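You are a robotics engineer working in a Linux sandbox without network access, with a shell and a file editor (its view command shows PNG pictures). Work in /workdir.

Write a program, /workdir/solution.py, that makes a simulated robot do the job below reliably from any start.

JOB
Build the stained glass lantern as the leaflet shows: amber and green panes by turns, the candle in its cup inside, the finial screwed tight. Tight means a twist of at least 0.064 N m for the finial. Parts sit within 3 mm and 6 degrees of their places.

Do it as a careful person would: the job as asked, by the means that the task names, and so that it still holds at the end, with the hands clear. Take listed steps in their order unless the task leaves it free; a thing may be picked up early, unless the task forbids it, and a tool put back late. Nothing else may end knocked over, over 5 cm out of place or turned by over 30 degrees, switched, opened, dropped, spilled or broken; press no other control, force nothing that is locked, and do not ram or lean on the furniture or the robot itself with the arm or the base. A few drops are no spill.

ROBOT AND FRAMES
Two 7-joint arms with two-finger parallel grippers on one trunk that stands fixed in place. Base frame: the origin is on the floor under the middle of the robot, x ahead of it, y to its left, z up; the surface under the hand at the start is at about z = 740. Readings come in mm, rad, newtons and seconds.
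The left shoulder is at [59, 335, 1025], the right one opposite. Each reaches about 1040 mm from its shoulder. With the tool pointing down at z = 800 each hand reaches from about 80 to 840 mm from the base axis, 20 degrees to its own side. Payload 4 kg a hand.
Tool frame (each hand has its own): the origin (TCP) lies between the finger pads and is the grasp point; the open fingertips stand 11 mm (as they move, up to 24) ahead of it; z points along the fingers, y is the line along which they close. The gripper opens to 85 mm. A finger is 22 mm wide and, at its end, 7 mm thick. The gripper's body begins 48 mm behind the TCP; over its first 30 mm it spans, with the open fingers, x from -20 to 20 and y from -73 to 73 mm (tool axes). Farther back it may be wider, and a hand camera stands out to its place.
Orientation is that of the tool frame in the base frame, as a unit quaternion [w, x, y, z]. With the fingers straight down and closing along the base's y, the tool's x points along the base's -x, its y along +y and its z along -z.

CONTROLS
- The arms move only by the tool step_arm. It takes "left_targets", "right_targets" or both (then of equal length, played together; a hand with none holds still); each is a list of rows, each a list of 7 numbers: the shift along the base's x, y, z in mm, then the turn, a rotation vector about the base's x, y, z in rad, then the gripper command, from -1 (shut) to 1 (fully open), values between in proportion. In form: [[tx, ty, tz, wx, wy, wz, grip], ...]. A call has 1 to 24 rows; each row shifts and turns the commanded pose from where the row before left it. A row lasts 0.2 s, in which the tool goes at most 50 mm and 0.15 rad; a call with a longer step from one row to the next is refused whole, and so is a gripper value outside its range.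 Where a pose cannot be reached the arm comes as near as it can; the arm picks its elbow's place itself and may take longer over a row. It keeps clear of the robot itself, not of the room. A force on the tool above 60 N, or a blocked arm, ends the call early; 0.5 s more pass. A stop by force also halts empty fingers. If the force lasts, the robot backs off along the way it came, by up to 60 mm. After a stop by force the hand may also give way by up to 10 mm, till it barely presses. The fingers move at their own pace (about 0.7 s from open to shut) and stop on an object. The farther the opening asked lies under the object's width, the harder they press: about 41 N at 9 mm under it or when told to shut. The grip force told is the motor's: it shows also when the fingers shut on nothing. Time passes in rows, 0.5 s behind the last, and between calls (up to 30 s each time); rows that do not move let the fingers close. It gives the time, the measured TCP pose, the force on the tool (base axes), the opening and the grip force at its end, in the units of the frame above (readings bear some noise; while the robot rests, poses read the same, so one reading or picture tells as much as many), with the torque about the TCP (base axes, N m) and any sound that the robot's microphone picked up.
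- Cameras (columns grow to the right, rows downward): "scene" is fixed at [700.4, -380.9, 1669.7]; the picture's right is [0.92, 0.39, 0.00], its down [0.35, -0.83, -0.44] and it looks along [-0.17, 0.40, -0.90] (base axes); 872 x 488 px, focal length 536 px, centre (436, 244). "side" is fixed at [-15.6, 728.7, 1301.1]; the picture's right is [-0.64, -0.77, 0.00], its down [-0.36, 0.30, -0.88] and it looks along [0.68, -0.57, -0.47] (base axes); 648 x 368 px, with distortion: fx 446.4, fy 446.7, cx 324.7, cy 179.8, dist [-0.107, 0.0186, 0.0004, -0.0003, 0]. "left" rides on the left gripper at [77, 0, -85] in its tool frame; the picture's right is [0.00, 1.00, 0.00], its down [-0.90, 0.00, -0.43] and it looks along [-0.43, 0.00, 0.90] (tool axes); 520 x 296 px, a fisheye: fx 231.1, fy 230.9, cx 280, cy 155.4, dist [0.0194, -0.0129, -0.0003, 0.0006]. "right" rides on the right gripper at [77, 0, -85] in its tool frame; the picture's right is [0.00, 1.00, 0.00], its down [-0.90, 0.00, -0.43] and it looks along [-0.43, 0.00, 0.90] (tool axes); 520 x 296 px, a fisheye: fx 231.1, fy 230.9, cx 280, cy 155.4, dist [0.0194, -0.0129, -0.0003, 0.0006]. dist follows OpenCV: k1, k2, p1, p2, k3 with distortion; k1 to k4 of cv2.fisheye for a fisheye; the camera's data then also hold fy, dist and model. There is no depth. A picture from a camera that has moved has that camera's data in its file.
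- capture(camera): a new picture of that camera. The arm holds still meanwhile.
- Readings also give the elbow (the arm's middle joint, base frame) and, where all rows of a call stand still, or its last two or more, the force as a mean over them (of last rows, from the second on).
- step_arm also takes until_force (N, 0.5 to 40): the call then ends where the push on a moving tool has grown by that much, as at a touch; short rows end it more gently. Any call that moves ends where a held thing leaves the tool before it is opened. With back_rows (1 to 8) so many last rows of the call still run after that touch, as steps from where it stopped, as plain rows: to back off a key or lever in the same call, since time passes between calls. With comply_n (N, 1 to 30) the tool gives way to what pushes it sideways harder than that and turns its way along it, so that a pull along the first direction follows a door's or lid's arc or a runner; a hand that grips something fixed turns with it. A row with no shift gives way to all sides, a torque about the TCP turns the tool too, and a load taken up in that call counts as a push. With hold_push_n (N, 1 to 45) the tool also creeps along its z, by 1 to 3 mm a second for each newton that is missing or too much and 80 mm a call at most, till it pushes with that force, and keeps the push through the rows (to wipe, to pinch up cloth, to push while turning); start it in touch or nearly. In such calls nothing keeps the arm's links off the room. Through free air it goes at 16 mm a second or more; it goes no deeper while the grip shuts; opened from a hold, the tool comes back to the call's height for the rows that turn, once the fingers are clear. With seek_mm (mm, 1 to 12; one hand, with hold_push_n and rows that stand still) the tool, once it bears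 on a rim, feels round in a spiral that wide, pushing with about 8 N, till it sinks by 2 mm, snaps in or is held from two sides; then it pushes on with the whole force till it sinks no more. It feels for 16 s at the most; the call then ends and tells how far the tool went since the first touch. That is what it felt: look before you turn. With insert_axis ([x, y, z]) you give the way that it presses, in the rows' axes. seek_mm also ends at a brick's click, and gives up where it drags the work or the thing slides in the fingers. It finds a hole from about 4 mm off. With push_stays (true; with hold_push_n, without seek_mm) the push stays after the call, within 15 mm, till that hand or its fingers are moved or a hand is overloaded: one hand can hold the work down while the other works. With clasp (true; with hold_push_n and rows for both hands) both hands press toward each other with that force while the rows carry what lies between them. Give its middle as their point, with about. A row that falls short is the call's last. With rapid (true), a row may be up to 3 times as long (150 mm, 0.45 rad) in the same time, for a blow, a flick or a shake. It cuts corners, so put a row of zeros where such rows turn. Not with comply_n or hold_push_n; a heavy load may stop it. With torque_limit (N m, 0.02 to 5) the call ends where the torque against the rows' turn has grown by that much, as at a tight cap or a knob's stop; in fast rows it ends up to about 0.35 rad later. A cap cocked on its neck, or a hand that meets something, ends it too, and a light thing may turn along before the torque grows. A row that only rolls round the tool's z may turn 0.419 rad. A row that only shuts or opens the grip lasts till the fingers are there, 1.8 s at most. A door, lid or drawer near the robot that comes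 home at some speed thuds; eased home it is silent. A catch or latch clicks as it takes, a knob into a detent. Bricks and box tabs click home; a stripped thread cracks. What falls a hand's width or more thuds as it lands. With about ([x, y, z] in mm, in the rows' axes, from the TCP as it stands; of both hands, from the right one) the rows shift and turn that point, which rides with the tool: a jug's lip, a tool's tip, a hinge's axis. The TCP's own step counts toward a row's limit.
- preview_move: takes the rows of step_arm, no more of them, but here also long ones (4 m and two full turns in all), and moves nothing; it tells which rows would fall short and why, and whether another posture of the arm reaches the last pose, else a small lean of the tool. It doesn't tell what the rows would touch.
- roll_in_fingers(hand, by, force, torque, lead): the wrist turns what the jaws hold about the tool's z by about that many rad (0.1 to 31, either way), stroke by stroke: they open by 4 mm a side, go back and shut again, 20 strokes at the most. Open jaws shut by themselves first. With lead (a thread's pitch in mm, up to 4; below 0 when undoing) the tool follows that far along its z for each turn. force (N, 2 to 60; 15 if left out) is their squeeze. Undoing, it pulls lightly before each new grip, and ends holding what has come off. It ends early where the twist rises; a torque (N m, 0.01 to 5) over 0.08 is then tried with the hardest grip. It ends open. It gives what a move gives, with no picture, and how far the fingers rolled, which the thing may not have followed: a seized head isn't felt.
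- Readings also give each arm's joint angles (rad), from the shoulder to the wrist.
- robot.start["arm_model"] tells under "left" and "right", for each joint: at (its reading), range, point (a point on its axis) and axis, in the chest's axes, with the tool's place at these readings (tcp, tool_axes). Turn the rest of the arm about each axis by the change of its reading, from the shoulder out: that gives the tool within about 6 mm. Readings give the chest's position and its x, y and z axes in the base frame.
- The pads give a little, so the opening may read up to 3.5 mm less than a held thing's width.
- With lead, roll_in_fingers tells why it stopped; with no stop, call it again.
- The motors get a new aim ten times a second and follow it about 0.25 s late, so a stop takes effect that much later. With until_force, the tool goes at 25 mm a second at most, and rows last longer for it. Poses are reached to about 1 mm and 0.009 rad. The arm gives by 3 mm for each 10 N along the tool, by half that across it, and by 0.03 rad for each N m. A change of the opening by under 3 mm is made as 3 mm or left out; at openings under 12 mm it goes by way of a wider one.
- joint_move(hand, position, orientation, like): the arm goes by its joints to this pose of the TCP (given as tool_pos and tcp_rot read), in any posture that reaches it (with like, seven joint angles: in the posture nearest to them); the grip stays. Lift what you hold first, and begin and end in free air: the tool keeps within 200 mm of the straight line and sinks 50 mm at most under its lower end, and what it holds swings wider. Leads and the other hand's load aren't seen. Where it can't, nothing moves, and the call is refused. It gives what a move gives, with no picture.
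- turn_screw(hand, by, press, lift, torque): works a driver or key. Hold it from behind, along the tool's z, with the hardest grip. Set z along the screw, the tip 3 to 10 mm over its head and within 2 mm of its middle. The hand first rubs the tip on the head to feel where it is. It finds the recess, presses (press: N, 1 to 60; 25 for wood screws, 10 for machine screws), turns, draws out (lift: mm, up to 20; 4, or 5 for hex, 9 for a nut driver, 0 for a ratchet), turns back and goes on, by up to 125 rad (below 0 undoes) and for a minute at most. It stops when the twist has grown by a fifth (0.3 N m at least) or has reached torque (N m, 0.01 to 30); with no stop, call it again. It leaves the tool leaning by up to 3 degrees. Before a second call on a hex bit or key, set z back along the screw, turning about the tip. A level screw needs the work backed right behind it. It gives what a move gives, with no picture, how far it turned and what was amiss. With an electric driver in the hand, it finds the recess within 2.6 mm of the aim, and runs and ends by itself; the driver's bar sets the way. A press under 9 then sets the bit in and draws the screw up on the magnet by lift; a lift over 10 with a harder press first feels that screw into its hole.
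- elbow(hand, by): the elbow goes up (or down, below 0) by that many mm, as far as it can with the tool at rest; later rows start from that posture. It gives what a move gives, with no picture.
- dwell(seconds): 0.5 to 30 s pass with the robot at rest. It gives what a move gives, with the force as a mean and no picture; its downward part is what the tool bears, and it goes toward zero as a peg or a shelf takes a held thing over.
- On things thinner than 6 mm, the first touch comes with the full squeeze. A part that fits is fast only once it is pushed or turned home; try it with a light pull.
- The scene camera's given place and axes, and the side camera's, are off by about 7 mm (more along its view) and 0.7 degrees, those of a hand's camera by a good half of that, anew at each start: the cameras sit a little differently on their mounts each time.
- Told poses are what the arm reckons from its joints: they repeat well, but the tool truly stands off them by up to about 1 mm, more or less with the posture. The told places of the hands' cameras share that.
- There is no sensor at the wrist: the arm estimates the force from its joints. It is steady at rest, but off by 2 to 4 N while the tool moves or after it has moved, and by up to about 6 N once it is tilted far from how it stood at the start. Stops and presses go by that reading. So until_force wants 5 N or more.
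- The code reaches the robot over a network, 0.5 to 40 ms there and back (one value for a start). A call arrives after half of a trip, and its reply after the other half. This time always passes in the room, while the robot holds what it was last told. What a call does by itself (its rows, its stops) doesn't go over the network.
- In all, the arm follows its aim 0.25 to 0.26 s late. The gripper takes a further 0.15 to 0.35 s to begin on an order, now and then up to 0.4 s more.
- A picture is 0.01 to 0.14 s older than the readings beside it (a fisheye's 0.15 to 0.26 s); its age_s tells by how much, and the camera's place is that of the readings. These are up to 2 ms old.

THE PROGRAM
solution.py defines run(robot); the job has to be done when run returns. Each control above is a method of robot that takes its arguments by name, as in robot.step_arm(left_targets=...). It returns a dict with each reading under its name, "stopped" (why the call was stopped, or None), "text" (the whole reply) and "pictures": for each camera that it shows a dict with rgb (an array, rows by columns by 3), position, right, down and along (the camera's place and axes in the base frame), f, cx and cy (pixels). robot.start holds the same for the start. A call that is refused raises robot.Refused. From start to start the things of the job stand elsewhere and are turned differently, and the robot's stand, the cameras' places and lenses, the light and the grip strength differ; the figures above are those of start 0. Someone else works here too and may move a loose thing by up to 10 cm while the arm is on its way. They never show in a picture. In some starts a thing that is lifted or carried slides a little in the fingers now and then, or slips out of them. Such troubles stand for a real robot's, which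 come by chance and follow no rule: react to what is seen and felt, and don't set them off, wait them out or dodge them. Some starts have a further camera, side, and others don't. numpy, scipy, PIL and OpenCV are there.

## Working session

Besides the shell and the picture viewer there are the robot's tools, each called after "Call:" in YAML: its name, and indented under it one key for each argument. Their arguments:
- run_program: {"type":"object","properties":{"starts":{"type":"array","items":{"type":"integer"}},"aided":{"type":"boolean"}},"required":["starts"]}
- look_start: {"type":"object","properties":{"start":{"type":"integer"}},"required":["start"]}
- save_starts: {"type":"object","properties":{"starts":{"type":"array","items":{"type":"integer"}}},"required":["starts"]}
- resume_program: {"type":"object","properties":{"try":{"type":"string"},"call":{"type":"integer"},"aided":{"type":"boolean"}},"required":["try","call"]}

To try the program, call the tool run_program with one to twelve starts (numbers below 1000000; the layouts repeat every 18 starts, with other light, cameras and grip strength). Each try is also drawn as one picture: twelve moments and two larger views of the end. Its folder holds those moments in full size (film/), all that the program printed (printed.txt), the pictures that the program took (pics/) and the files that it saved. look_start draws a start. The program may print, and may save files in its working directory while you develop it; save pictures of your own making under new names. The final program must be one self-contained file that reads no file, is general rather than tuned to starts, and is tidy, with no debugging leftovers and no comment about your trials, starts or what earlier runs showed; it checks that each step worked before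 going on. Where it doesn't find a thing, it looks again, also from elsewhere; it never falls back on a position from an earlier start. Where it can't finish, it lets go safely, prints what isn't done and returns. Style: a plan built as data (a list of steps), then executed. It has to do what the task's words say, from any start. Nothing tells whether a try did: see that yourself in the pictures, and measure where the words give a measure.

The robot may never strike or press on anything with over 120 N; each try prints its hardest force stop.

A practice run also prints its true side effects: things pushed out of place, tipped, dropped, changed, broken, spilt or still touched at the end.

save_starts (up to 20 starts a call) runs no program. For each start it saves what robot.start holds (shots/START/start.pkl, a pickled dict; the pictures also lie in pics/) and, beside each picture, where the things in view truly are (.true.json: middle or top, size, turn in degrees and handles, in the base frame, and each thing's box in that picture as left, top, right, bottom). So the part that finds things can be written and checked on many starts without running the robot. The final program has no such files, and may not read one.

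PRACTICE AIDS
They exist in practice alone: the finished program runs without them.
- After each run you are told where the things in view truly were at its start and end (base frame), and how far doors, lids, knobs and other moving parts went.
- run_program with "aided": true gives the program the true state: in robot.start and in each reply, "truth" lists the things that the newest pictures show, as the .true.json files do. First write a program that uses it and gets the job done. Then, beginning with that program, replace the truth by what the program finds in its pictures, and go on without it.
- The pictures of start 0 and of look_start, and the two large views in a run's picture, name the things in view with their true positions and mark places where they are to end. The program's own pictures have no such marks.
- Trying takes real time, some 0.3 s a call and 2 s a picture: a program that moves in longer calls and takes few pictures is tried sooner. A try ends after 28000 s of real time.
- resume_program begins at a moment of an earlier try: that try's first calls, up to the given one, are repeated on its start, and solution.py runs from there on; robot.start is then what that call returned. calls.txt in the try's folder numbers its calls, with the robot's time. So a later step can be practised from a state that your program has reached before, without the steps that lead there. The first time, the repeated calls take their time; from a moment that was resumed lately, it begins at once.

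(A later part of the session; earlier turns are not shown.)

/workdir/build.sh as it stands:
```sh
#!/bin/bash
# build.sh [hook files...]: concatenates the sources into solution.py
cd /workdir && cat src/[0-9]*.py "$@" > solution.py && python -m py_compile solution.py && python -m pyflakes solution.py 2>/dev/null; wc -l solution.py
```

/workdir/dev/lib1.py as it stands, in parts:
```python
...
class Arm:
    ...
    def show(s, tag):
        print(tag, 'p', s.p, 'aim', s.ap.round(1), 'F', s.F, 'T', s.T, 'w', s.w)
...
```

Call:
run_program:
  starts: [62345,4018,4019,4020,4021]
  aided: true

```text
start 62345: the program ran to its end; ended at 919 s after 587 calls; force stops 0; side effects: none; picture: runs/069_start62345/film.png
truly, at the start (base frame, mm): lantern frame middle [696.0, -11.0, 797.0], turned 87.0 degrees; candle cup middle [461.0, -39.0, 752.0], turned -143.0 degrees; lantern candle middle [531.0, -126.0, 761.0], turned -92.0 degrees; amber pane middle [680.0, 307.0, 798.0], turned -125.0 degrees; amber pane middle [719.0, 279.0, 798.0], turned -125.0 degrees; amber pane middle [759.0, 252.0, 798.0], turned -125.0 degrees; green pane middle [636.0, -187.0, 798.0], turned -84.0 degrees; green pane middle [683.0, -182.0, 798.0], turned -84.0 degrees; green pane middle [731.0, -177.0, 798.0], turned -84.0 degrees; lantern roof middle [746.0, 490.0, 778.0], turned 60.0 degrees; finial middle [635.0, -278.0, 752.0], turned -79.0 degrees; pane rack middle [682.0, -182.0, 754.0], turned -84.0 degrees; pane rack middle [718.0, 280.0, 754.0], turned -125.0 degrees
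truly, at the end (base frame, mm): lantern frame middle [561.0, -4.0, 797.0], turned 91.0 degrees; candle cup middle [560.0, -4.0, 786.0], turned 82.0 degrees; lantern candle middle [560.0, -3.0, 799.0], turned 147.0 degrees; amber pane middle [588.0, 45.0, 804.0], turned -30.0 degrees; amber pane middle [505.0, -5.0, 804.0], turned 91.0 degrees; amber pane middle [590.0, -53.0, 804.0], turned -149.0 degrees; green pane middle [532.0, 43.0, 804.0], turned -149.0 degrees; green pane middle [534.0, -53.0, 804.0], turned -29.0 degrees; green pane middle [617.0, -4.0, 804.0], turned 91.0 degrees; lantern roof middle [561.0, -4.0, 885.0], turned -149.0 degrees; finial middle [561.0, -4.0, 934.0], turned -160.0 degrees; pane rack middle [682.0, -185.0, 754.0], turned -82.0 degrees
SET gap 0.7 yaw to the rack 162 [ 671. -132.  752.]
[63] screw_finial | no hand can get at the finial
[63] screw_finial | no hand can get at the finial
way finial [-149.  -20.    0.]
The lantern is built.

start 4018: the program ran to its end; ended at 954 s after 634 calls; force stops 0; side effects: none; picture: runs/069_start4018/film.png
truly, at the start (base frame, mm): lantern frame middle [604.0, 61.0, 797.0], turned 105.0 degrees; candle cup middle [420.0, 265.0, 752.0], turned -128.0 degrees; lantern candle middle [416.0, 123.0, 761.0], turned -51.0 degrees; amber pane middle [608.0, 382.0, 798.0], turned -116.0 degrees; amber pane middle [651.0, 361.0, 798.0], turned -116.0 degrees; amber pane middle [694.0, 340.0, 798.0], turned -116.0 degrees; green pane middle [477.0, -117.0, 798.0], turned -77.0 degrees; green pane middle [524.0, -106.0, 798.0], turned -77.0 degrees; green pane middle [570.0, -95.0, 798.0], turned -77.0 degrees; lantern roof middle [629.0, 555.0, 778.0], turned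 -79.0 degrees; finial middle [341.0, -203.0, 752.0], turned 147.0 degrees; pane rack middle [522.0, -107.0, 754.0], turned -77.0 degrees; pane rack middle [650.0, 362.0, 754.0], turned -116.0 degrees
truly, at the end (base frame, mm): lantern frame middle [532.0, 46.0, 797.0], turned 109.0 degrees; candle cup middle [532.0, 45.0, 786.0], turned 20.0 degrees; lantern candle middle [532.0, 45.0, 799.0], turned 91.0 degrees; amber pane middle [543.0, 101.0, 804.0], turned -11.0 degrees; amber pane middle [479.0, 27.0, 804.0], turned 109.0 degrees; amber pane middle [574.0, 9.0, 804.0], turned -131.0 degrees; green pane middle [490.0, 83.0, 804.0], turned -131.0 degrees; green pane middle [521.0, -9.0, 804.0], turned -11.0 degrees; green pane middle [585.0, 64.0, 804.0], turned -72.0 degrees; lantern roof middle [532.0, 46.0, 885.0], turned 108.0 degrees; finial middle [532.0, 46.0, 934.0], turned 5.0 degrees; pane rack middle [650.0, 362.0, 754.0], turned -116.0 degrees; pane rack middle [521.0, -103.0, 754.0], turned -78.0 degrees
[55] lay | there is no free place for the finial
[55] lay | there is no free place for the finial
[55] lay | there is no free place for the finial
[59] lay | there is no free place for the finial
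SET gap -1.0 yaw to the rack -133 [ 509. -173.  752.]
[64] screw_finial | no hand can get at the finial
[64] screw_finial | no hand can get at the finial
way finial [-111.  -46.    0.]
[67] screw_finial | no hand can get at the finial
[70] screw_finial | no hand can get at the finial
way finial [-89. -12.   0.]
The lantern is built.

start 4019: the program ran to its end; ended at 1007 s after 633 calls; force stops 0; side effects: none; picture: runs/069_start4019/film.png
truly, at the start (base frame, mm): lantern frame middle [411.0, 4.0, 797.0], turned -166.0 degrees; candle cup middle [464.0, 163.0, 752.0], turned 86.0 degrees; lantern candle middle [572.0, -86.0, 761.0], turned -128.0 degrees; amber pane middle [567.0, 163.0, 798.0], turned -129.0 degrees; amber pane middle [604.0, 133.0, 798.0], turned -129.0 degrees; amber pane middle [641.0, 103.0, 798.0], turned -129.0 degrees; green pane middle [579.0, -225.0, 798.0], turned -105.0 degrees; green pane middle [625.0, -237.0, 798.0], turned -105.0 degrees; green pane middle [672.0, -250.0, 798.0], turned -105.0 degrees; lantern roof middle [537.0, 416.0, 778.0], turned -158.0 degrees; finial middle [567.0, -397.0, 752.0], turned -1.0 degrees; pane rack middle [603.0, 134.0, 754.0], turned -129.0 degrees; pane rack middle [624.0, -237.0, 754.0], turned -105.0 degrees; lantern leaflet middle [825.0, -36.0, 873.0], turned -93.0 degrees
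truly, at the end (base frame, mm): lantern frame middle [411.0, 4.0, 797.0], turned -166.0 degrees; candle cup middle [412.0, 4.0, 786.0], turned -168.0 degrees; lantern candle middle [411.0, 4.0, 799.0], turned 176.0 degrees; amber pane middle [453.0, 43.0, 804.0], turned 134.0 degrees; amber pane middle [358.0, 21.0, 804.0], turned 74.0 degrees; amber pane middle [425.0, -50.0, 804.0], turned -167.0 degrees; green pane middle [399.0, 59.0, 804.0], turned 14.0 degrees; green pane middle [371.0, -34.0, 804.0], turned -46.0 degrees; green pane middle [465.0, -11.0, 804.0], turned 74.0 degrees; lantern roof middle [411.0, 4.0, 885.0], turned 73.0 degrees; finial middle [411.0, 4.0, 934.0], turned 7.0 degrees; pane rack middle [623.0, -238.0, 754.0], turned -105.0 degrees
[54] lay | there is no free place for the finial
[54] lay | there is no free place for the finial
SET gap 0.7 yaw to the rack 146 [ 642. -189.  752.]
[59] screw_finial | no hand can get at the finial
[59] screw_finial | no hand can get at the finial
way finial [ 68. -18.   0.]
[62] screw_finial | no hand can get at the finial
[65] screw_finial | no hand can get at the finial
way finial [-99.  99.   0.]
[68] screw_finial | no hand can get at the finial
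[68] screw_finial | no hand can get at the finial
way finial [-99.  99.   0.]
The lantern is built.

start 4020: the program ran to its end; ended at 859 s after 555 calls; force stops 0; side effects: none; picture: runs/069_start4020/film.png
truly, at the start (base frame, mm): lantern frame middle [628.0, 48.0, 797.0], turned -71.0 degrees; candle cup middle [445.0, 167.0, 752.0], turned 46.0 degrees; lantern candle middle [431.0, 0.0, 761.0], turned -62.0 degrees; amber pane middle [579.0, 219.0, 798.0], turned -76.0 degrees; amber pane middle [626.0, 231.0, 798.0], turned -76.0 degrees; amber pane middle [672.0, 243.0, 798.0], turned -76.0 degrees; green pane middle [605.0, -201.0, 798.0], turned -96.0 degrees; green pane middle [653.0, -206.0, 798.0], turned -96.0 degrees; green pane middle [701.0, -211.0, 798.0], turned -96.0 degrees; lantern roof middle [625.0, 384.0, 778.0], turned -88.0 degrees; finial middle [383.0, -220.0, 752.0], turned 38.0 degrees; pane rack middle [624.0, 231.0, 754.0], turned -76.0 degrees; pane rack middle [651.0, -206.0, 754.0], turned -96.0 degrees
truly, at the end (base frame, mm): lantern frame middle [565.0, -7.0, 797.0], turned -75.0 degrees; candle cup middle [564.0, -8.0, 786.0], turned -156.0 degrees; lantern candle middle [564.0, -8.0, 799.0], turned 84.0 degrees; amber pane middle [580.0, 46.0, 804.0], turned -15.0 degrees; amber pane middle [511.0, -23.0, 804.0], turned 105.0 degrees; amber pane middle [605.0, -47.0, 804.0], turned 45.0 degrees; green pane middle [525.0, 32.0, 804.0], turned 45.0 degrees; green pane middle [551.0, -61.0, 804.0], turned -15.0 degrees; green pane middle [619.0, 8.0, 804.0], turned -75.0 degrees; lantern roof middle [565.0, -7.0, 885.0], turned 105.0 degrees; finial middle [565.0, -7.0, 934.0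], turned -10.0 degrees; pane rack middle [649.0, -211.0, 754.0], turned -93.0 degrees; pane rack middle [624.0, 231.0, 754.0], turned -76.0 degrees
SET gap 0.9 yaw to the rack 145 [ 666. -156.  752.]
[60] screw_finial | no hand can get at the finial
[60] screw_finial | no hand can get at the finial
way finial [-139.   18.    0.]
The lantern is built.

start 4021: the program ran to its end; ended at 940 s after 640 calls; force stops 0; side effects: none; picture: runs/069_start4021/film.png
truly, at the start (base frame, mm): lantern frame middle [692.0, 116.0, 797.0], turned 110.0 degrees; candle cup middle [527.0, 135.0, 752.0], turned -14.0 degrees; lantern candle middle [463.0, 159.0, 761.0], turned -173.0 degrees; amber pane middle [556.0, 345.0, 798.0], turned -69.0 degrees; amber pane middle [601.0, 362.0, 798.0], turned -69.0 degrees; amber pane middle [646.0, 380.0, 798.0], turned -69.0 degrees; green pane middle [495.0, -115.0, 798.0], turned -92.0 degrees; green pane middle [543.0, -117.0, 798.0], turned -92.0 degrees; green pane middle [591.0, -119.0, 798.0], turned -92.0 degrees; lantern roof middle [594.0, 573.0, 778.0], turned 150.0 degrees; finial middle [663.0, -76.0, 752.0], turned -47.0 degrees; pane rack middle [599.0, 362.0, 754.0], turned -69.0 degrees; pane rack middle [541.0, -117.0, 754.0], turned -92.0 degrees
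truly, at the end (base frame, mm): lantern frame middle [546.0, 21.0, 797.0], turned 110.0 degrees; candle cup middle [546.0, 21.0, 786.0], turned 148.0 degrees; lantern candle middle [546.0, 21.0, 799.0], turned -24.0 degrees; amber pane middle [598.0, 40.0, 804.0], turned -70.0 degrees; amber pane middle [503.0, 56.0, 804.0], turned 50.0 degrees; amber pane middle [537.0, -34.0, 804.0], turned -10.0 degrees; green pane middle [555.0, 75.0, 804.0], turned -10.0 degrees; green pane middle [493.0, 2.0, 804.0], turned -70.0 degrees; green pane middle [589.0, -14.0, 804.0], turned 50.0 degrees; lantern roof middle [546.0, 21.0, 885.0], turned -8.0 degrees; finial middle [546.0, 21.0, 934.0], turned -85.0 degrees; pane rack middle [599.0, 362.0, 754.0], turned -69.0 degrees; pane rack middle [541.0, -114.0, 754.0], turned -92.0 degrees
[12] fit_round cup 34.0 | the cup was not seen where it was expected
[26] fetch_frame | something slipped out of the left hand
SET gap -2.8 yaw to the rack 172 [ 561. -162.  752.]
[76] screw_finial | no hand can get at the finial
[76] screw_finial | no hand can get at the finial
way finial [-150.    0.    0.]
The lantern is built.
```

```bash
cd /workdir && ./build.sh
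```

```text
1744 solution.py
```

```bash
cd /workdir && ./build.sh && grep -c "dev" solution.py; awk 'length>120' solution.py | wc -l; cp solution.py tmp/solution_070.py; rm -rf tmp/src_070; cp -r src tmp/src_070
```

```text
1744 solution.py
0
0
```

Call:
run_program:
  starts: [5000,5001,5002,5003,5004,5005,5006,5007,5008,5009,5010,5011]

```text
start 5000: the program ran to its end; ended at 773 s after 489 calls; force stops 0; side effects: none; picture: runs/070_start5000/film.png
truly, at the start (base frame, mm): lantern frame middle [623.0, 101.0, 797.0], turned -48.0 degrees; candle cup middle [381.0, 183.0, 752.0], turned 2.0 degrees; lantern candle middle [384.0, 40.0, 761.0], turned -80.0 degrees; amber pane middle [586.0, 309.0, 798.0], turned -93.0 degrees; amber pane middle [634.0, 306.0, 798.0], turned -93.0 degrees; amber pane middle [682.0, 303.0, 798.0], turned -93.0 degrees; green pane middle [459.0, -109.0, 798.0], turned -123.0 degrees; green pane middle [499.0, -135.0, 798.0], turned -123.0 degrees; green pane middle [539.0, -160.0, 798.0], turned -123.0 degrees; lantern roof middle [472.0, 570.0, 778.0], turned -153.0 degrees; finial middle [618.0, -276.0, 752.0], turned 153.0 degrees; pane rack middle [632.0, 306.0, 754.0], turned -93.0 degrees; pane rack middle [498.0, -134.0, 754.0], turned -123.0 degrees; lantern leaflet middle [855.0, 10.0, 873.0], turned -88.0 degrees
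truly, at the end (base frame, mm): lantern frame middle [549.0, 23.0, 797.0], turned -48.0 degrees; candle cup middle [548.0, 23.0, 786.0], turned 117.0 degrees; lantern candle middle [548.0, 23.0, 799.0], turned 30.0 degrees; amber pane middle [591.0, 61.0, 804.0], turned 132.0 degrees; amber pane middle [495.0, 40.0, 804.0], turned -108.0 degrees; amber pane middle [561.0, -31.0, 804.0], turned 12.0 degrees; green pane middle [537.0, 78.0, 804.0], turned 12.0 degrees; green pane middle [507.0, -14.0, 804.0], turned 132.0 degrees; green pane middle [601.0, 6.0, 804.0], turned -108.0 degrees; lantern roof middle [549.0, 23.0, 885.0], turned 73.0 degrees; finial middle [549.0, 23.0, 934.0], turned -161.0 degrees; pane rack middle [498.0, -134.0, 754.0], turned -123.0 degrees; pane rack middle [632.0, 306.0, 754.0], turned -93.0 degrees
Setback: something slipped out of the left hand
The lantern is built.

start 5001: the program ran to its end; ended at 821 s after 540 calls; force stops 0; side effects: none; picture: runs/070_start5001/film.png
truly, at the start (base frame, mm): lantern frame middle [725.0, 27.0, 797.0], turned 121.0 degrees; candle cup middle [506.0, 107.0, 752.0], turned 111.0 degrees; lantern candle middle [495.0, -67.0, 761.0], turned -121.0 degrees; amber pane middle [619.0, 233.0, 798.0], turned -94.0 degrees; amber pane middle [667.0, 230.0, 798.0], turned -94.0 degrees; amber pane middle [715.0, 227.0, 798.0], turned -94.0 degrees; green pane middle [498.0, -234.0, 798.0], turned -85.0 degrees; green pane middle [546.0, -230.0, 798.0], turned -85.0 degrees; green pane middle [594.0, -225.0, 798.0], turned -85.0 degrees; lantern roof middle [729.0, 369.0, 778.0], turned -177.0 degrees; finial middle [728.0, -248.0, 752.0], turned -22.0 degrees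; pane rack middle [544.0, -230.0, 754.0], turned -85.0 degrees; pane rack middle [666.0, 230.0, 754.0], turned -94.0 degrees
truly, at the end (base frame, mm): lantern frame middle [563.0, -4.0, 797.0], turned 108.0 degrees; candle cup middle [562.0, -4.0, 786.0], turned -104.0 degrees; lantern candle middle [562.0, -3.0, 799.0], turned 43.0 degrees; amber pane middle [575.0, 50.0, 804.0], turned 168.0 degrees; amber pane middle [510.0, -21.0, 804.0], turned -72.0 degrees; amber pane middle [605.0, -42.0, 804.0], turned -132.0 degrees; green pane middle [522.0, 34.0, 804.0], turned -132.0 degrees; green pane middle [551.0, -59.0, 804.0], turned -12.0 degrees; green pane middle [617.0, 13.0, 804.0], turned -72.0 degrees; lantern roof middle [563.0, -4.0, 885.0], turned -11.0 degrees; finial middle [563.0, -4.0, 934.0], turned 130.0 degrees; pane rack middle [544.0, -230.0, 754.0], turned -85.0 degrees; pane rack middle [665.0, 230.0, 754.0], turned -94.0 degrees
The lantern is built.

start 5002: the program ran to its end; ended at 751 s after 482 calls; force stops 0; side effects: none; picture: runs/070_start5002/film.png
truly, at the start (base frame, mm): lantern frame middle [619.0, 67.0, 797.0], turned 27.0 degrees; candle cup middle [351.0, 71.0, 752.0], turned -124.0 degrees; lantern candle middle [434.0, -29.0, 761.0], turned -161.0 degrees; amber pane middle [459.0, 237.0, 798.0], turned -54.0 degrees; amber pane middle [498.0, 265.0, 798.0], turned -54.0 degrees; amber pane middle [537.0, 293.0, 798.0], turned -54.0 degrees; green pane middle [612.0, -116.0, 798.0], turned -85.0 degrees; green pane middle [660.0, -112.0, 798.0], turned -85.0 degrees; green pane middle [708.0, -108.0, 798.0], turned -85.0 degrees; lantern roof middle [441.0, 499.0, 778.0],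 turned 30.0 degrees; finial middle [525.0, -265.0, 752.0], turned -163.0 degrees; pane rack middle [496.0, 264.0, 754.0], turned -54.0 degrees; lantern leaflet middle [885.0, 184.0, 873.0], turned -89.0 degrees; pane rack middle [658.0, -112.0, 754.0], turned -85.0 degrees
truly, at the end (base frame, mm): lantern frame middle [553.0, 15.0, 797.0], turned -3.0 degrees; candle cup middle [553.0, 15.0, 786.0], turned -20.0 degrees; lantern candle middle [553.0, 15.0, 799.0], turned -71.0 degrees; amber pane middle [603.0, 40.0, 804.0], turned -63.0 degrees; amber pane middle [506.0, 45.0, 804.0], turned 57.0 degrees; amber pane middle [550.0, -41.0, 804.0], turned 177.0 degrees; green pane middle [556.0, 71.0, 804.0], turned -3.0 degrees; green pane middle [503.0, -10.0, 804.0], turned -63.0 degrees; green pane middle [600.0, -15.0, 804.0], turned 57.0 degrees; lantern roof middle [553.0, 15.0, 885.0], turned -122.0 degrees; finial middle [553.0, 15.0, 934.0], turned 14.0 degrees; pane rack middle [496.0, 264.0, 754.0], turned -54.0 degrees; pane rack middle [658.0, -112.0, 754.0], turned -85.0 degrees
Setback: the roof was not seen where it was expected
The lantern is built.

start 5003: the program ran to its end; ended at 819 s after 527 calls; force stops 0; side effects: none; picture: runs/070_start5003/film.png
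truly, at the start (base frame, mm): lantern frame middle [644.0, 65.0, 797.0], turned -162.0 degrees; candle cup middle [434.0, 60.0, 752.0], turned 60.0 degrees; lantern candle middle [493.0, -232.0, 761.0], turned -27.0 degrees; amber pane middle [541.0, 266.0, 798.0], turned -110.0 degrees; amber pane middle [586.0, 250.0, 798.0], turned -110.0 degrees; amber pane middle [631.0, 233.0, 798.0], turned -110.0 degrees; green pane middle [557.0, -138.0, 798.0], turned -74.0 degrees; green pane middle [603.0, -124.0, 798.0], turned -74.0 degrees; green pane middle [649.0, -111.0, 798.0], turned -74.0 degrees; lantern roof middle [538.0, 446.0, 778.0], turned -61.0 degrees; finial middle [563.0, -240.0, 752.0], turned -49.0 degrees; pane rack middle [601.0, -125.0, 754.0], turned -74.0 degrees; pane rack middle [584.0, 250.0, 754.0], turned -110.0 degrees
truly, at the end (base frame, mm): lantern frame middle [550.0, 12.0, 797.0], turned -173.0 degrees; candle cup middle [549.0, 12.0, 786.0], turned 163.0 degrees; lantern candle middle [548.0, 12.0, 799.0], turned 177.0 degrees; amber pane middle [595.0, 46.0, 804.0], turned 126.0 degrees; amber pane middle [499.0, 34.0, 804.0], turned -113.0 degrees; amber pane middle [556.0, -43.0, 804.0], turned -173.0 degrees; green pane middle [504.0, -21.0, 804.0], turned -53.0 degrees; lantern roof middle [550.0, 12.0, 885.0], turned 127.0 degrees; finial middle [550.0, 12.0, 934.0], turned -147.0 degrees; pane rack middle [601.0, -125.0, 754.0], turned -74.0 degrees; pane rack middle [584.0, 250.0, 754.0], turned -110.0 degrees
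Setback: the roof was not seen where it was expected
The lantern is built.

start 5004: the program ran to its end; ended at 799 s after 514 calls; force stops 0; side effects: none; picture: runs/070_start5004/film.png
truly, at the start (base frame, mm): lantern frame middle [646.0, 88.0, 797.0], turned 85.0 degrees; candle cup middle [494.0, 74.0, 752.0], turned -109.0 degrees; lantern candle middle [682.0, -71.0, 761.0], turned -141.0 degrees; amber pane middle [589.0, 280.0, 798.0], turned -105.0 degrees; amber pane middle [636.0, 267.0, 798.0], turned -105.0 degrees; amber pane middle [682.0, 255.0, 798.0], turned -105.0 degrees; green pane middle [563.0, -201.0, 798.0], turned -117.0 degrees; green pane middle [606.0, -224.0, 798.0], turned -117.0 degrees; green pane middle [648.0, -246.0, 798.0], turned -117.0 degrees; lantern roof middle [519.0, 448.0, 778.0], turned 81.0 degrees; finial middle [725.0, -253.0, 752.0], turned 68.0 degrees; pane rack middle [604.0, -223.0, 754.0], turned -117.0 degrees; pane rack middle [634.0, 268.0, 754.0], turned -105.0 degrees
truly, at the end (base frame, mm): lantern frame middle [563.0, -5.0, 797.0], turned 66.0 degrees; candle cup middle [563.0, -5.0, 786.0], turned -12.0 degrees; lantern candle middle [563.0, -4.0, 799.0], turned -12.0 degrees; amber pane middle [609.0, 28.0, 804.0], turned 126.0 degrees; amber pane middle [512.0, 18.0, 804.0], turned -114.0 degrees; amber pane middle [570.0, -61.0, 804.0], turned -174.0 degrees; green pane middle [558.0, 51.0, 804.0], turned 6.0 degrees; green pane middle [518.0, -38.0, 804.0], turned 126.0 degrees; green pane middle [614.0, -27.0, 804.0], turned -114.0 degrees; lantern roof middle [563.0, -5.0, 885.0], turned -54.0 degrees; finial middle [563.0, -5.0, 934.0], turned 166.0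 degrees; pane rack middle [604.0, -223.0, 754.0], turned -117.0 degrees; pane rack middle [634.0, 268.0, 754.0], turned -105.0 degrees
The lantern is built.

start 5005: the program ran to its end; ended at 717 s after 438 calls; force stops 0; side effects: none; picture: runs/070_start5005/film.png
truly, at the start (base frame, mm): lantern frame middle [596.0, 1.0, 797.0], turned -167.0 degrees; candle cup middle [533.0, 147.0, 752.0], turned -143.0 degrees; lantern candle middle [443.0, 5.0, 761.0], turned 25.0 degrees; amber pane middle [502.0, 310.0, 798.0], turned -93.0 degrees; amber pane middle [550.0, 308.0, 798.0], turned -93.0 degrees; amber pane middle [598.0, 305.0, 798.0], turned -93.0 degrees; green pane middle [540.0, -159.0, 798.0], turned -95.0 degrees; green pane middle [588.0, -163.0, 798.0], turned -95.0 degrees; green pane middle [635.0, -167.0, 798.0], turned -95.0 degrees; lantern roof middle [693.0, 503.0, 778.0], turned 164.0 degrees; finial middle [449.0, -264.0, 752.0], turned 112.0 degrees; pane rack middle [548.0, 308.0, 754.0], turned -93.0 degrees; pane rack middle [586.0, -163.0, 754.0], turned -95.0 degrees; lantern leaflet middle [828.0, 173.0, 873.0], turned -86.0 degrees
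truly, at the end (base frame, mm): lantern frame middle [563.0, -7.0, 797.0], turned -174.0 degrees; candle cup middle [563.0, -7.0, 786.0], turned -45.0 degrees; lantern candle middle [563.0, -7.0, 799.0], turned 123.0 degrees; amber pane middle [608.0, 26.0, 804.0], turned 126.0 degrees; amber pane middle [512.0, 16.0, 804.0], turned -114.0 degrees; amber pane middle [569.0, -62.0, 804.0], turned 6.0 degrees; green pane middle [557.0, 49.0, 804.0], turned 6.0 degrees; green pane middle [517.0, -40.0, 804.0], turned -54.0 degrees; green pane middle [613.0, -30.0, 804.0], turned 66.0 degrees; lantern roof middle [563.0, -7.0, 885.0], turned 6.0 degrees; finial middle [563.0, -7.0, 934.0], turned 130.0 degrees; pane rack middle [548.0, 308.0, 754.0], turned -93.0 degrees; pane rack middle [585.0, -163.0, 754.0], turned -95.0 degrees
The lantern is built.

start 5006: the program ran to its end; ended at 745 s after 462 calls; force stops 0; side effects: none; picture: runs/070_start5006/film.png
truly, at the start (base frame, mm): lantern frame middle [574.0, -26.0, 797.0], turned 105.0 degrees; candle cup middle [411.0, 65.0, 752.0], turned -12.0 degrees; lantern candle middle [402.0, -46.0, 761.0], turned 102.0 degrees; amber pane middle [518.0, 167.0, 798.0], turned -86.0 degrees; amber pane middle [566.0, 171.0, 798.0], turned -86.0 degrees; amber pane middle [614.0, 174.0, 798.0], turned -86.0 degrees; green pane middle [605.0, -213.0, 798.0], turned -98.0 degrees; green pane middle [653.0, -219.0, 798.0], turned -98.0 degrees; green pane middle [701.0, -226.0, 798.0], turned -98.0 degrees; lantern roof middle [620.0, 385.0, 778.0], turned 158.0 degrees; finial middle [639.0, -335.0, 752.0], turned 97.0 degrees; pane rack middle [564.0, 171.0, 754.0], turned -86.0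 degrees; pane rack middle [651.0, -219.0, 754.0], turned -98.0 degrees; lantern leaflet middle [874.0, -2.0, 873.0], turned -88.0 degrees
truly, at the end (base frame, mm): lantern frame middle [564.0, -12.0, 797.0], turned 110.0 degrees; candle cup middle [564.0, -13.0, 786.0], turned 138.0 degrees; lantern candle middle [564.0, -12.0, 799.0], turned -6.0 degrees; amber pane middle [573.0, 43.0, 804.0], turned -11.0 degrees; amber pane middle [511.0, -31.0, 804.0], turned 110.0 degrees; amber pane middle [606.0, -48.0, 804.0], turned 50.0 degrees; green pane middle [521.0, 25.0, 804.0], turned 50.0 degrees; green pane middle [554.0, -67.0, 804.0], turned -10.0 degrees; green pane middle [616.0, 7.0, 804.0], turned -70.0 degrees; lantern roof middle [563.0, -12.0, 885.0], turned -10.0 degrees; finial middle [563.0, -12.0, 934.0], turned 134.0 degrees; pane rack middle [651.0, -219.0, 754.0], turned -98.0 degrees; pane rack middle [564.0, 171.0, 754.0], turned -86.0 degrees
The lantern is built.

start 5007: the program ran to its end; ended at 753 s after 473 calls; force stops 0; side effects: none; picture: runs/070_start5007/film.png
truly, at the start (base frame, mm): lantern frame middle [669.0, 61.0, 797.0], turned 148.0 degrees; candle cup middle [424.0, 29.0, 752.0], turned -128.0 degrees; lantern candle middle [511.0, -150.0, 761.0], turned 168.0 degrees; amber pane middle [512.0, 246.0, 798.0], turned -63.0 degrees; amber pane middle [555.0, 269.0, 798.0], turned -63.0 degrees; amber pane middle [597.0, 291.0, 798.0], turned -63.0 degrees; green pane middle [644.0, -232.0, 798.0], turned -113.0 degrees; green pane middle [688.0, -251.0, 798.0], turned -113.0 degrees; green pane middle [732.0, -270.0, 798.0], turned -113.0 degrees; lantern roof middle [625.0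, 485.0, 778.0], turned -19.0 degrees; finial middle [596.0, -449.0, 752.0], turned 150.0 degrees; pane rack middle [553.0, 268.0, 754.0], turned -63.0 degrees; pane rack middle [687.0, -251.0, 754.0], turned -113.0 degrees
truly, at the end (base frame, mm): lantern frame middle [565.0, -13.0, 797.0], turned 134.0 degrees; candle cup middle [565.0, -14.0, 786.0], turned -11.0 degrees; lantern candle middle [564.0, -15.0, 799.0], turned 10.0 degrees; amber pane middle [606.0, 25.0, 804.0], turned -46.0 degrees; amber pane middle [512.0, 2.0, 804.0], turned 74.0 degrees; amber pane middle [579.0, -67.0, 804.0], turned -166.0 degrees; green pane middle [553.0, 41.0, 804.0], turned 14.0 degrees; green pane middle [525.0, -52.0, 804.0], turned -46.0 degrees; green pane middle [619.0, -30.0, 804.0], turned -106.0 degrees; lantern roof middle [565.0, -13.0, 885.0], turned -165.0 degrees; finial middle [565.0, -13.0, 934.0], turned -179.0 degrees; pane rack middle [553.0, 268.0, 754.0], turned -63.0 degrees; pane rack middle [687.0, -251.0, 754.0], turned -113.0 degrees
The lantern is built.

start 5008: the program ran to its end; ended at 728 s after 443 calls; force stops 0; side effects: none; picture: runs/070_start5008/film.png
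truly, at the start (base frame, mm): lantern frame middle [604.0, 61.0, 797.0], turned 105.0 degrees; candle cup middle [420.0, 265.0, 752.0], turned -128.0 degrees; lantern candle middle [416.0, 123.0, 761.0], turned -51.0 degrees; amber pane middle [608.0, 382.0, 798.0], turned -116.0 degrees; amber pane middle [651.0, 361.0, 798.0], turned -116.0 degrees; amber pane middle [694.0, 340.0, 798.0], turned -116.0 degrees; green pane middle [477.0, -117.0, 798.0], turned -77.0 degrees; green pane middle [524.0, -106.0, 798.0], turned -77.0 degrees; green pane middle [570.0, -95.0, 798.0], turned -77.0 degrees; lantern roof middle [629.0, 555.0, 778.0], turned -79.0 degrees; finial middle [341.0, -203.0, 752.0], turned 147.0 degrees; pane rack middle [522.0, -107.0, 754.0], turned -77.0 degrees; pane rack middle [650.0, 362.0, 754.0], turned -116.0 degrees; lantern leaflet middle [868.0, 98.0, 873.0], turned -95.0 degrees
truly, at the end (base frame, mm): lantern frame middle [533.0, 46.0, 797.0], turned 110.0 degrees; candle cup middle [533.0, 46.0, 786.0], turned 30.0 degrees; lantern candle middle [532.0, 45.0, 799.0], turned 114.0 degrees; amber pane middle [543.0, 101.0, 804.0], turned -9.0 degrees; amber pane middle [481.0, 27.0, 804.0], turned 110.0 degrees; amber pane middle [577.0, 11.0, 804.0], turned -129.0 degrees; green pane middle [490.0, 83.0, 804.0], turned -130.0 degrees; green pane middle [525.0, -9.0, 804.0], turned -10.0 degrees; lantern roof middle [533.0, 46.0, 885.0], turned 112.0 degrees; finial middle [533.0, 46.0, 934.0], turned -177.0 degrees; pane rack middle [649.0, 362.0, 754.0], turned -116.0 degrees; pane rack middle [522.0, -107.0, 754.0], turned -76.0 degrees
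The lantern is built.

start 5009: the program ran to its end; ended at 753 s after 440 calls; force stops 0; side effects: none; picture: runs/070_start5009/film.png
truly, at the start (base frame, mm): lantern frame middle [411.0, 4.0, 797.0], turned -166.0 degrees; candle cup middle [464.0, 163.0, 752.0], turned 86.0 degrees; lantern candle middle [572.0, -85.0, 761.0], turned -128.0 degrees; amber pane middle [567.0, 164.0, 798.0], turned -129.0 degrees; amber pane middle [604.0, 133.0, 798.0], turned -129.0 degrees; amber pane middle [641.0, 103.0, 798.0], turned -129.0 degrees; green pane middle [579.0, -225.0, 798.0], turned -105.0 degrees; green pane middle [625.0, -237.0, 798.0], turned -105.0 degrees; green pane middle [672.0, -249.0, 798.0], turned -105.0 degrees; lantern roof middle [537.0, 416.0, 778.0], turned -158.0 degrees; finial middle [567.0, -397.0, 752.0], turned -1.0 degrees; pane rack middle [603.0, 134.0, 754.0], turned -129.0 degrees; pane rack middle [624.0, -237.0, 754.0], turned -105.0 degrees; lantern leaflet middle [825.0, -36.0, 873.0], turned -93.0 degrees
truly, at the end (base frame, mm): lantern frame middle [411.0, 4.0, 797.0], turned -166.0 degrees; candle cup middle [412.0, 5.0, 786.0], turned -152.0 degrees; lantern candle middle [411.0, 5.0, 799.0], turned 126.0 degrees; amber pane middle [452.0, 42.0, 804.0], turned 134.0 degrees; amber pane middle [358.0, 20.0, 804.0], turned 74.0 degrees; amber pane middle [424.0, -50.0, 804.0], turned -166.0 degrees; green pane middle [398.0, 58.0, 804.0], turned 14.0 degrees; green pane middle [371.0, -35.0, 804.0], turned -46.0 degrees; green pane middle [465.0, -11.0, 804.0], turned 74.0 degrees; lantern roof middle [411.0, 4.0, 885.0], turned 74.0 degrees; finial middle [411.0, 4.0, 934.0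], turned -109.0 degrees; pane rack middle [624.0, -237.0, 754.0], turned -105.0 degrees
The lantern is built.

start 5010: the program ran to its end; ended at 718 s after 461 calls; force stops 0; side effects: none; picture: runs/070_start5010/film.png
truly, at the start (base frame, mm): lantern frame middle [628.0, 48.0, 797.0], turned -71.0 degrees; candle cup middle [445.0, 167.0, 752.0], turned 46.0 degrees; lantern candle middle [431.0, 0.0, 761.0], turned -62.0 degrees; amber pane middle [579.0, 219.0, 798.0], turned -76.0 degrees; amber pane middle [626.0, 231.0, 798.0], turned -76.0 degrees; amber pane middle [672.0, 243.0, 798.0], turned -76.0 degrees; green pane middle [605.0, -201.0, 798.0], turned -96.0 degrees; green pane middle [653.0, -206.0, 798.0], turned -96.0 degrees; green pane middle [701.0, -211.0, 798.0], turned -96.0 degrees; lantern roof middle [625.0, 384.0, 778.0], turned -88.0 degrees; finial middle [383.0, -220.0, 752.0], turned 38.0 degrees; pane rack middle [624.0, 231.0, 754.0], turned -76.0 degrees; pane rack middle [651.0, -206.0, 754.0], turned -96.0 degrees
truly, at the end (base frame, mm): lantern frame middle [564.0, -7.0, 797.0], turned -76.0 degrees; candle cup middle [564.0, -7.0, 786.0], turned -172.0 degrees; lantern candle middle [563.0, -8.0, 799.0], turned 85.0 degrees; amber pane middle [580.0, 46.0, 804.0], turned -16.0 degrees; amber pane middle [511.0, -21.0, 804.0], turned 104.0 degrees; amber pane middle [603.0, -48.0, 804.0], turned 44.0 degrees; green pane middle [526.0, 33.0, 804.0], turned 44.0 degrees; green pane middle [549.0, -61.0, 804.0], turned -16.0 degrees; green pane middle [619.0, 6.0, 804.0], turned -76.0 degrees; lantern roof middle [564.0, -7.0, 885.0], turned 104.0 degrees; finial middle [564.0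, -7.0, 934.0], turned 138.0 degrees; pane rack middle [651.0, -206.0, 754.0], turned -96.0 degrees; pane rack middle [624.0, 231.0, 754.0], turned -76.0 degrees
The lantern is built.

start 5011: the program ran to its end; ended at 782 s after 500 calls; force stops 0; side effects: none; picture: runs/070_start5011/film.png
truly, at the start (base frame, mm): lantern frame middle [692.0, 116.0, 797.0], turned 109.0 degrees; candle cup middle [527.0, 135.0, 752.0], turned -14.0 degrees; lantern candle middle [463.0, 159.0, 761.0], turned -173.0 degrees; amber pane middle [556.0, 345.0, 798.0], turned -69.0 degrees; amber pane middle [601.0, 362.0, 798.0], turned -69.0 degrees; amber pane middle [646.0, 379.0, 798.0], turned -69.0 degrees; green pane middle [495.0, -115.0, 798.0], turned -92.0 degrees; green pane middle [543.0, -117.0, 798.0], turned -92.0 degrees; green pane middle [591.0, -119.0, 798.0], turned -92.0 degrees; lantern roof middle [594.0, 573.0, 778.0], turned 150.0 degrees; finial middle [663.0, -76.0, 752.0], turned -47.0 degrees; pane rack middle [541.0, -117.0, 754.0], turned -92.0 degrees; pane rack middle [599.0, 361.0, 754.0], turned -69.0 degrees
truly, at the end (base frame, mm): lantern frame middle [546.0, 21.0, 797.0], turned 107.0 degrees; candle cup middle [546.0, 22.0, 786.0], turned 152.0 degrees; lantern candle middle [547.0, 22.0, 799.0], turned -27.0 degrees; amber pane middle [558.0, 76.0, 804.0], turned -13.0 degrees; amber pane middle [493.0, 5.0, 804.0], turned -73.0 degrees; amber pane middle [587.0, -17.0, 804.0], turned 47.0 degrees; green pane middle [505.0, 59.0, 804.0], turned 47.0 degrees; green pane middle [533.0, -33.0, 804.0], turned -13.0 degrees; green pane middle [599.0, 37.0, 804.0], turned -73.0 degrees; lantern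 roof middle [546.0, 21.0, 885.0], turned -12.0 degrees; finial middle [546.0, 21.0, 934.0], turned -143.0 degrees; pane rack middle [599.0, 361.0, 754.0], turned -69.0 degrees; pane rack middle [541.0, -117.0, 754.0], turned -92.0 degrees
Setback: something slipped out of the left hand
The lantern is built.
```

```bash
cd /workdir; python - <<'E'
import glob,cv2,numpy as np,os
rows=[]
for r in ('runs/070_start5003','runs/070_start5008'):
    fs=sorted(glob.glob(r+'/pics/*.png'),key=lambda f:int(os.path.basename(f).split('_')[0]))
    ims=[]
    for f in fs[-24:]:
        im=cv2.imread(f); im=(255*(im/255.)**.75).astype(np.uint8); im=cv2.resize(im,(390,222)); cv2.putText(im,r[-4:]+' '+os.path.basename(f)[:-4],(5,16),0,.5,(0,255,255),1); ims.append(im)
    ims=ims[:12]
    rows+=[np.hstack(ims[k:k+4]) for k in (0,4,8)]
cv2.imwrite('tmp/show.png',np.vstack(rows))
E
```

```text
(no output)
```

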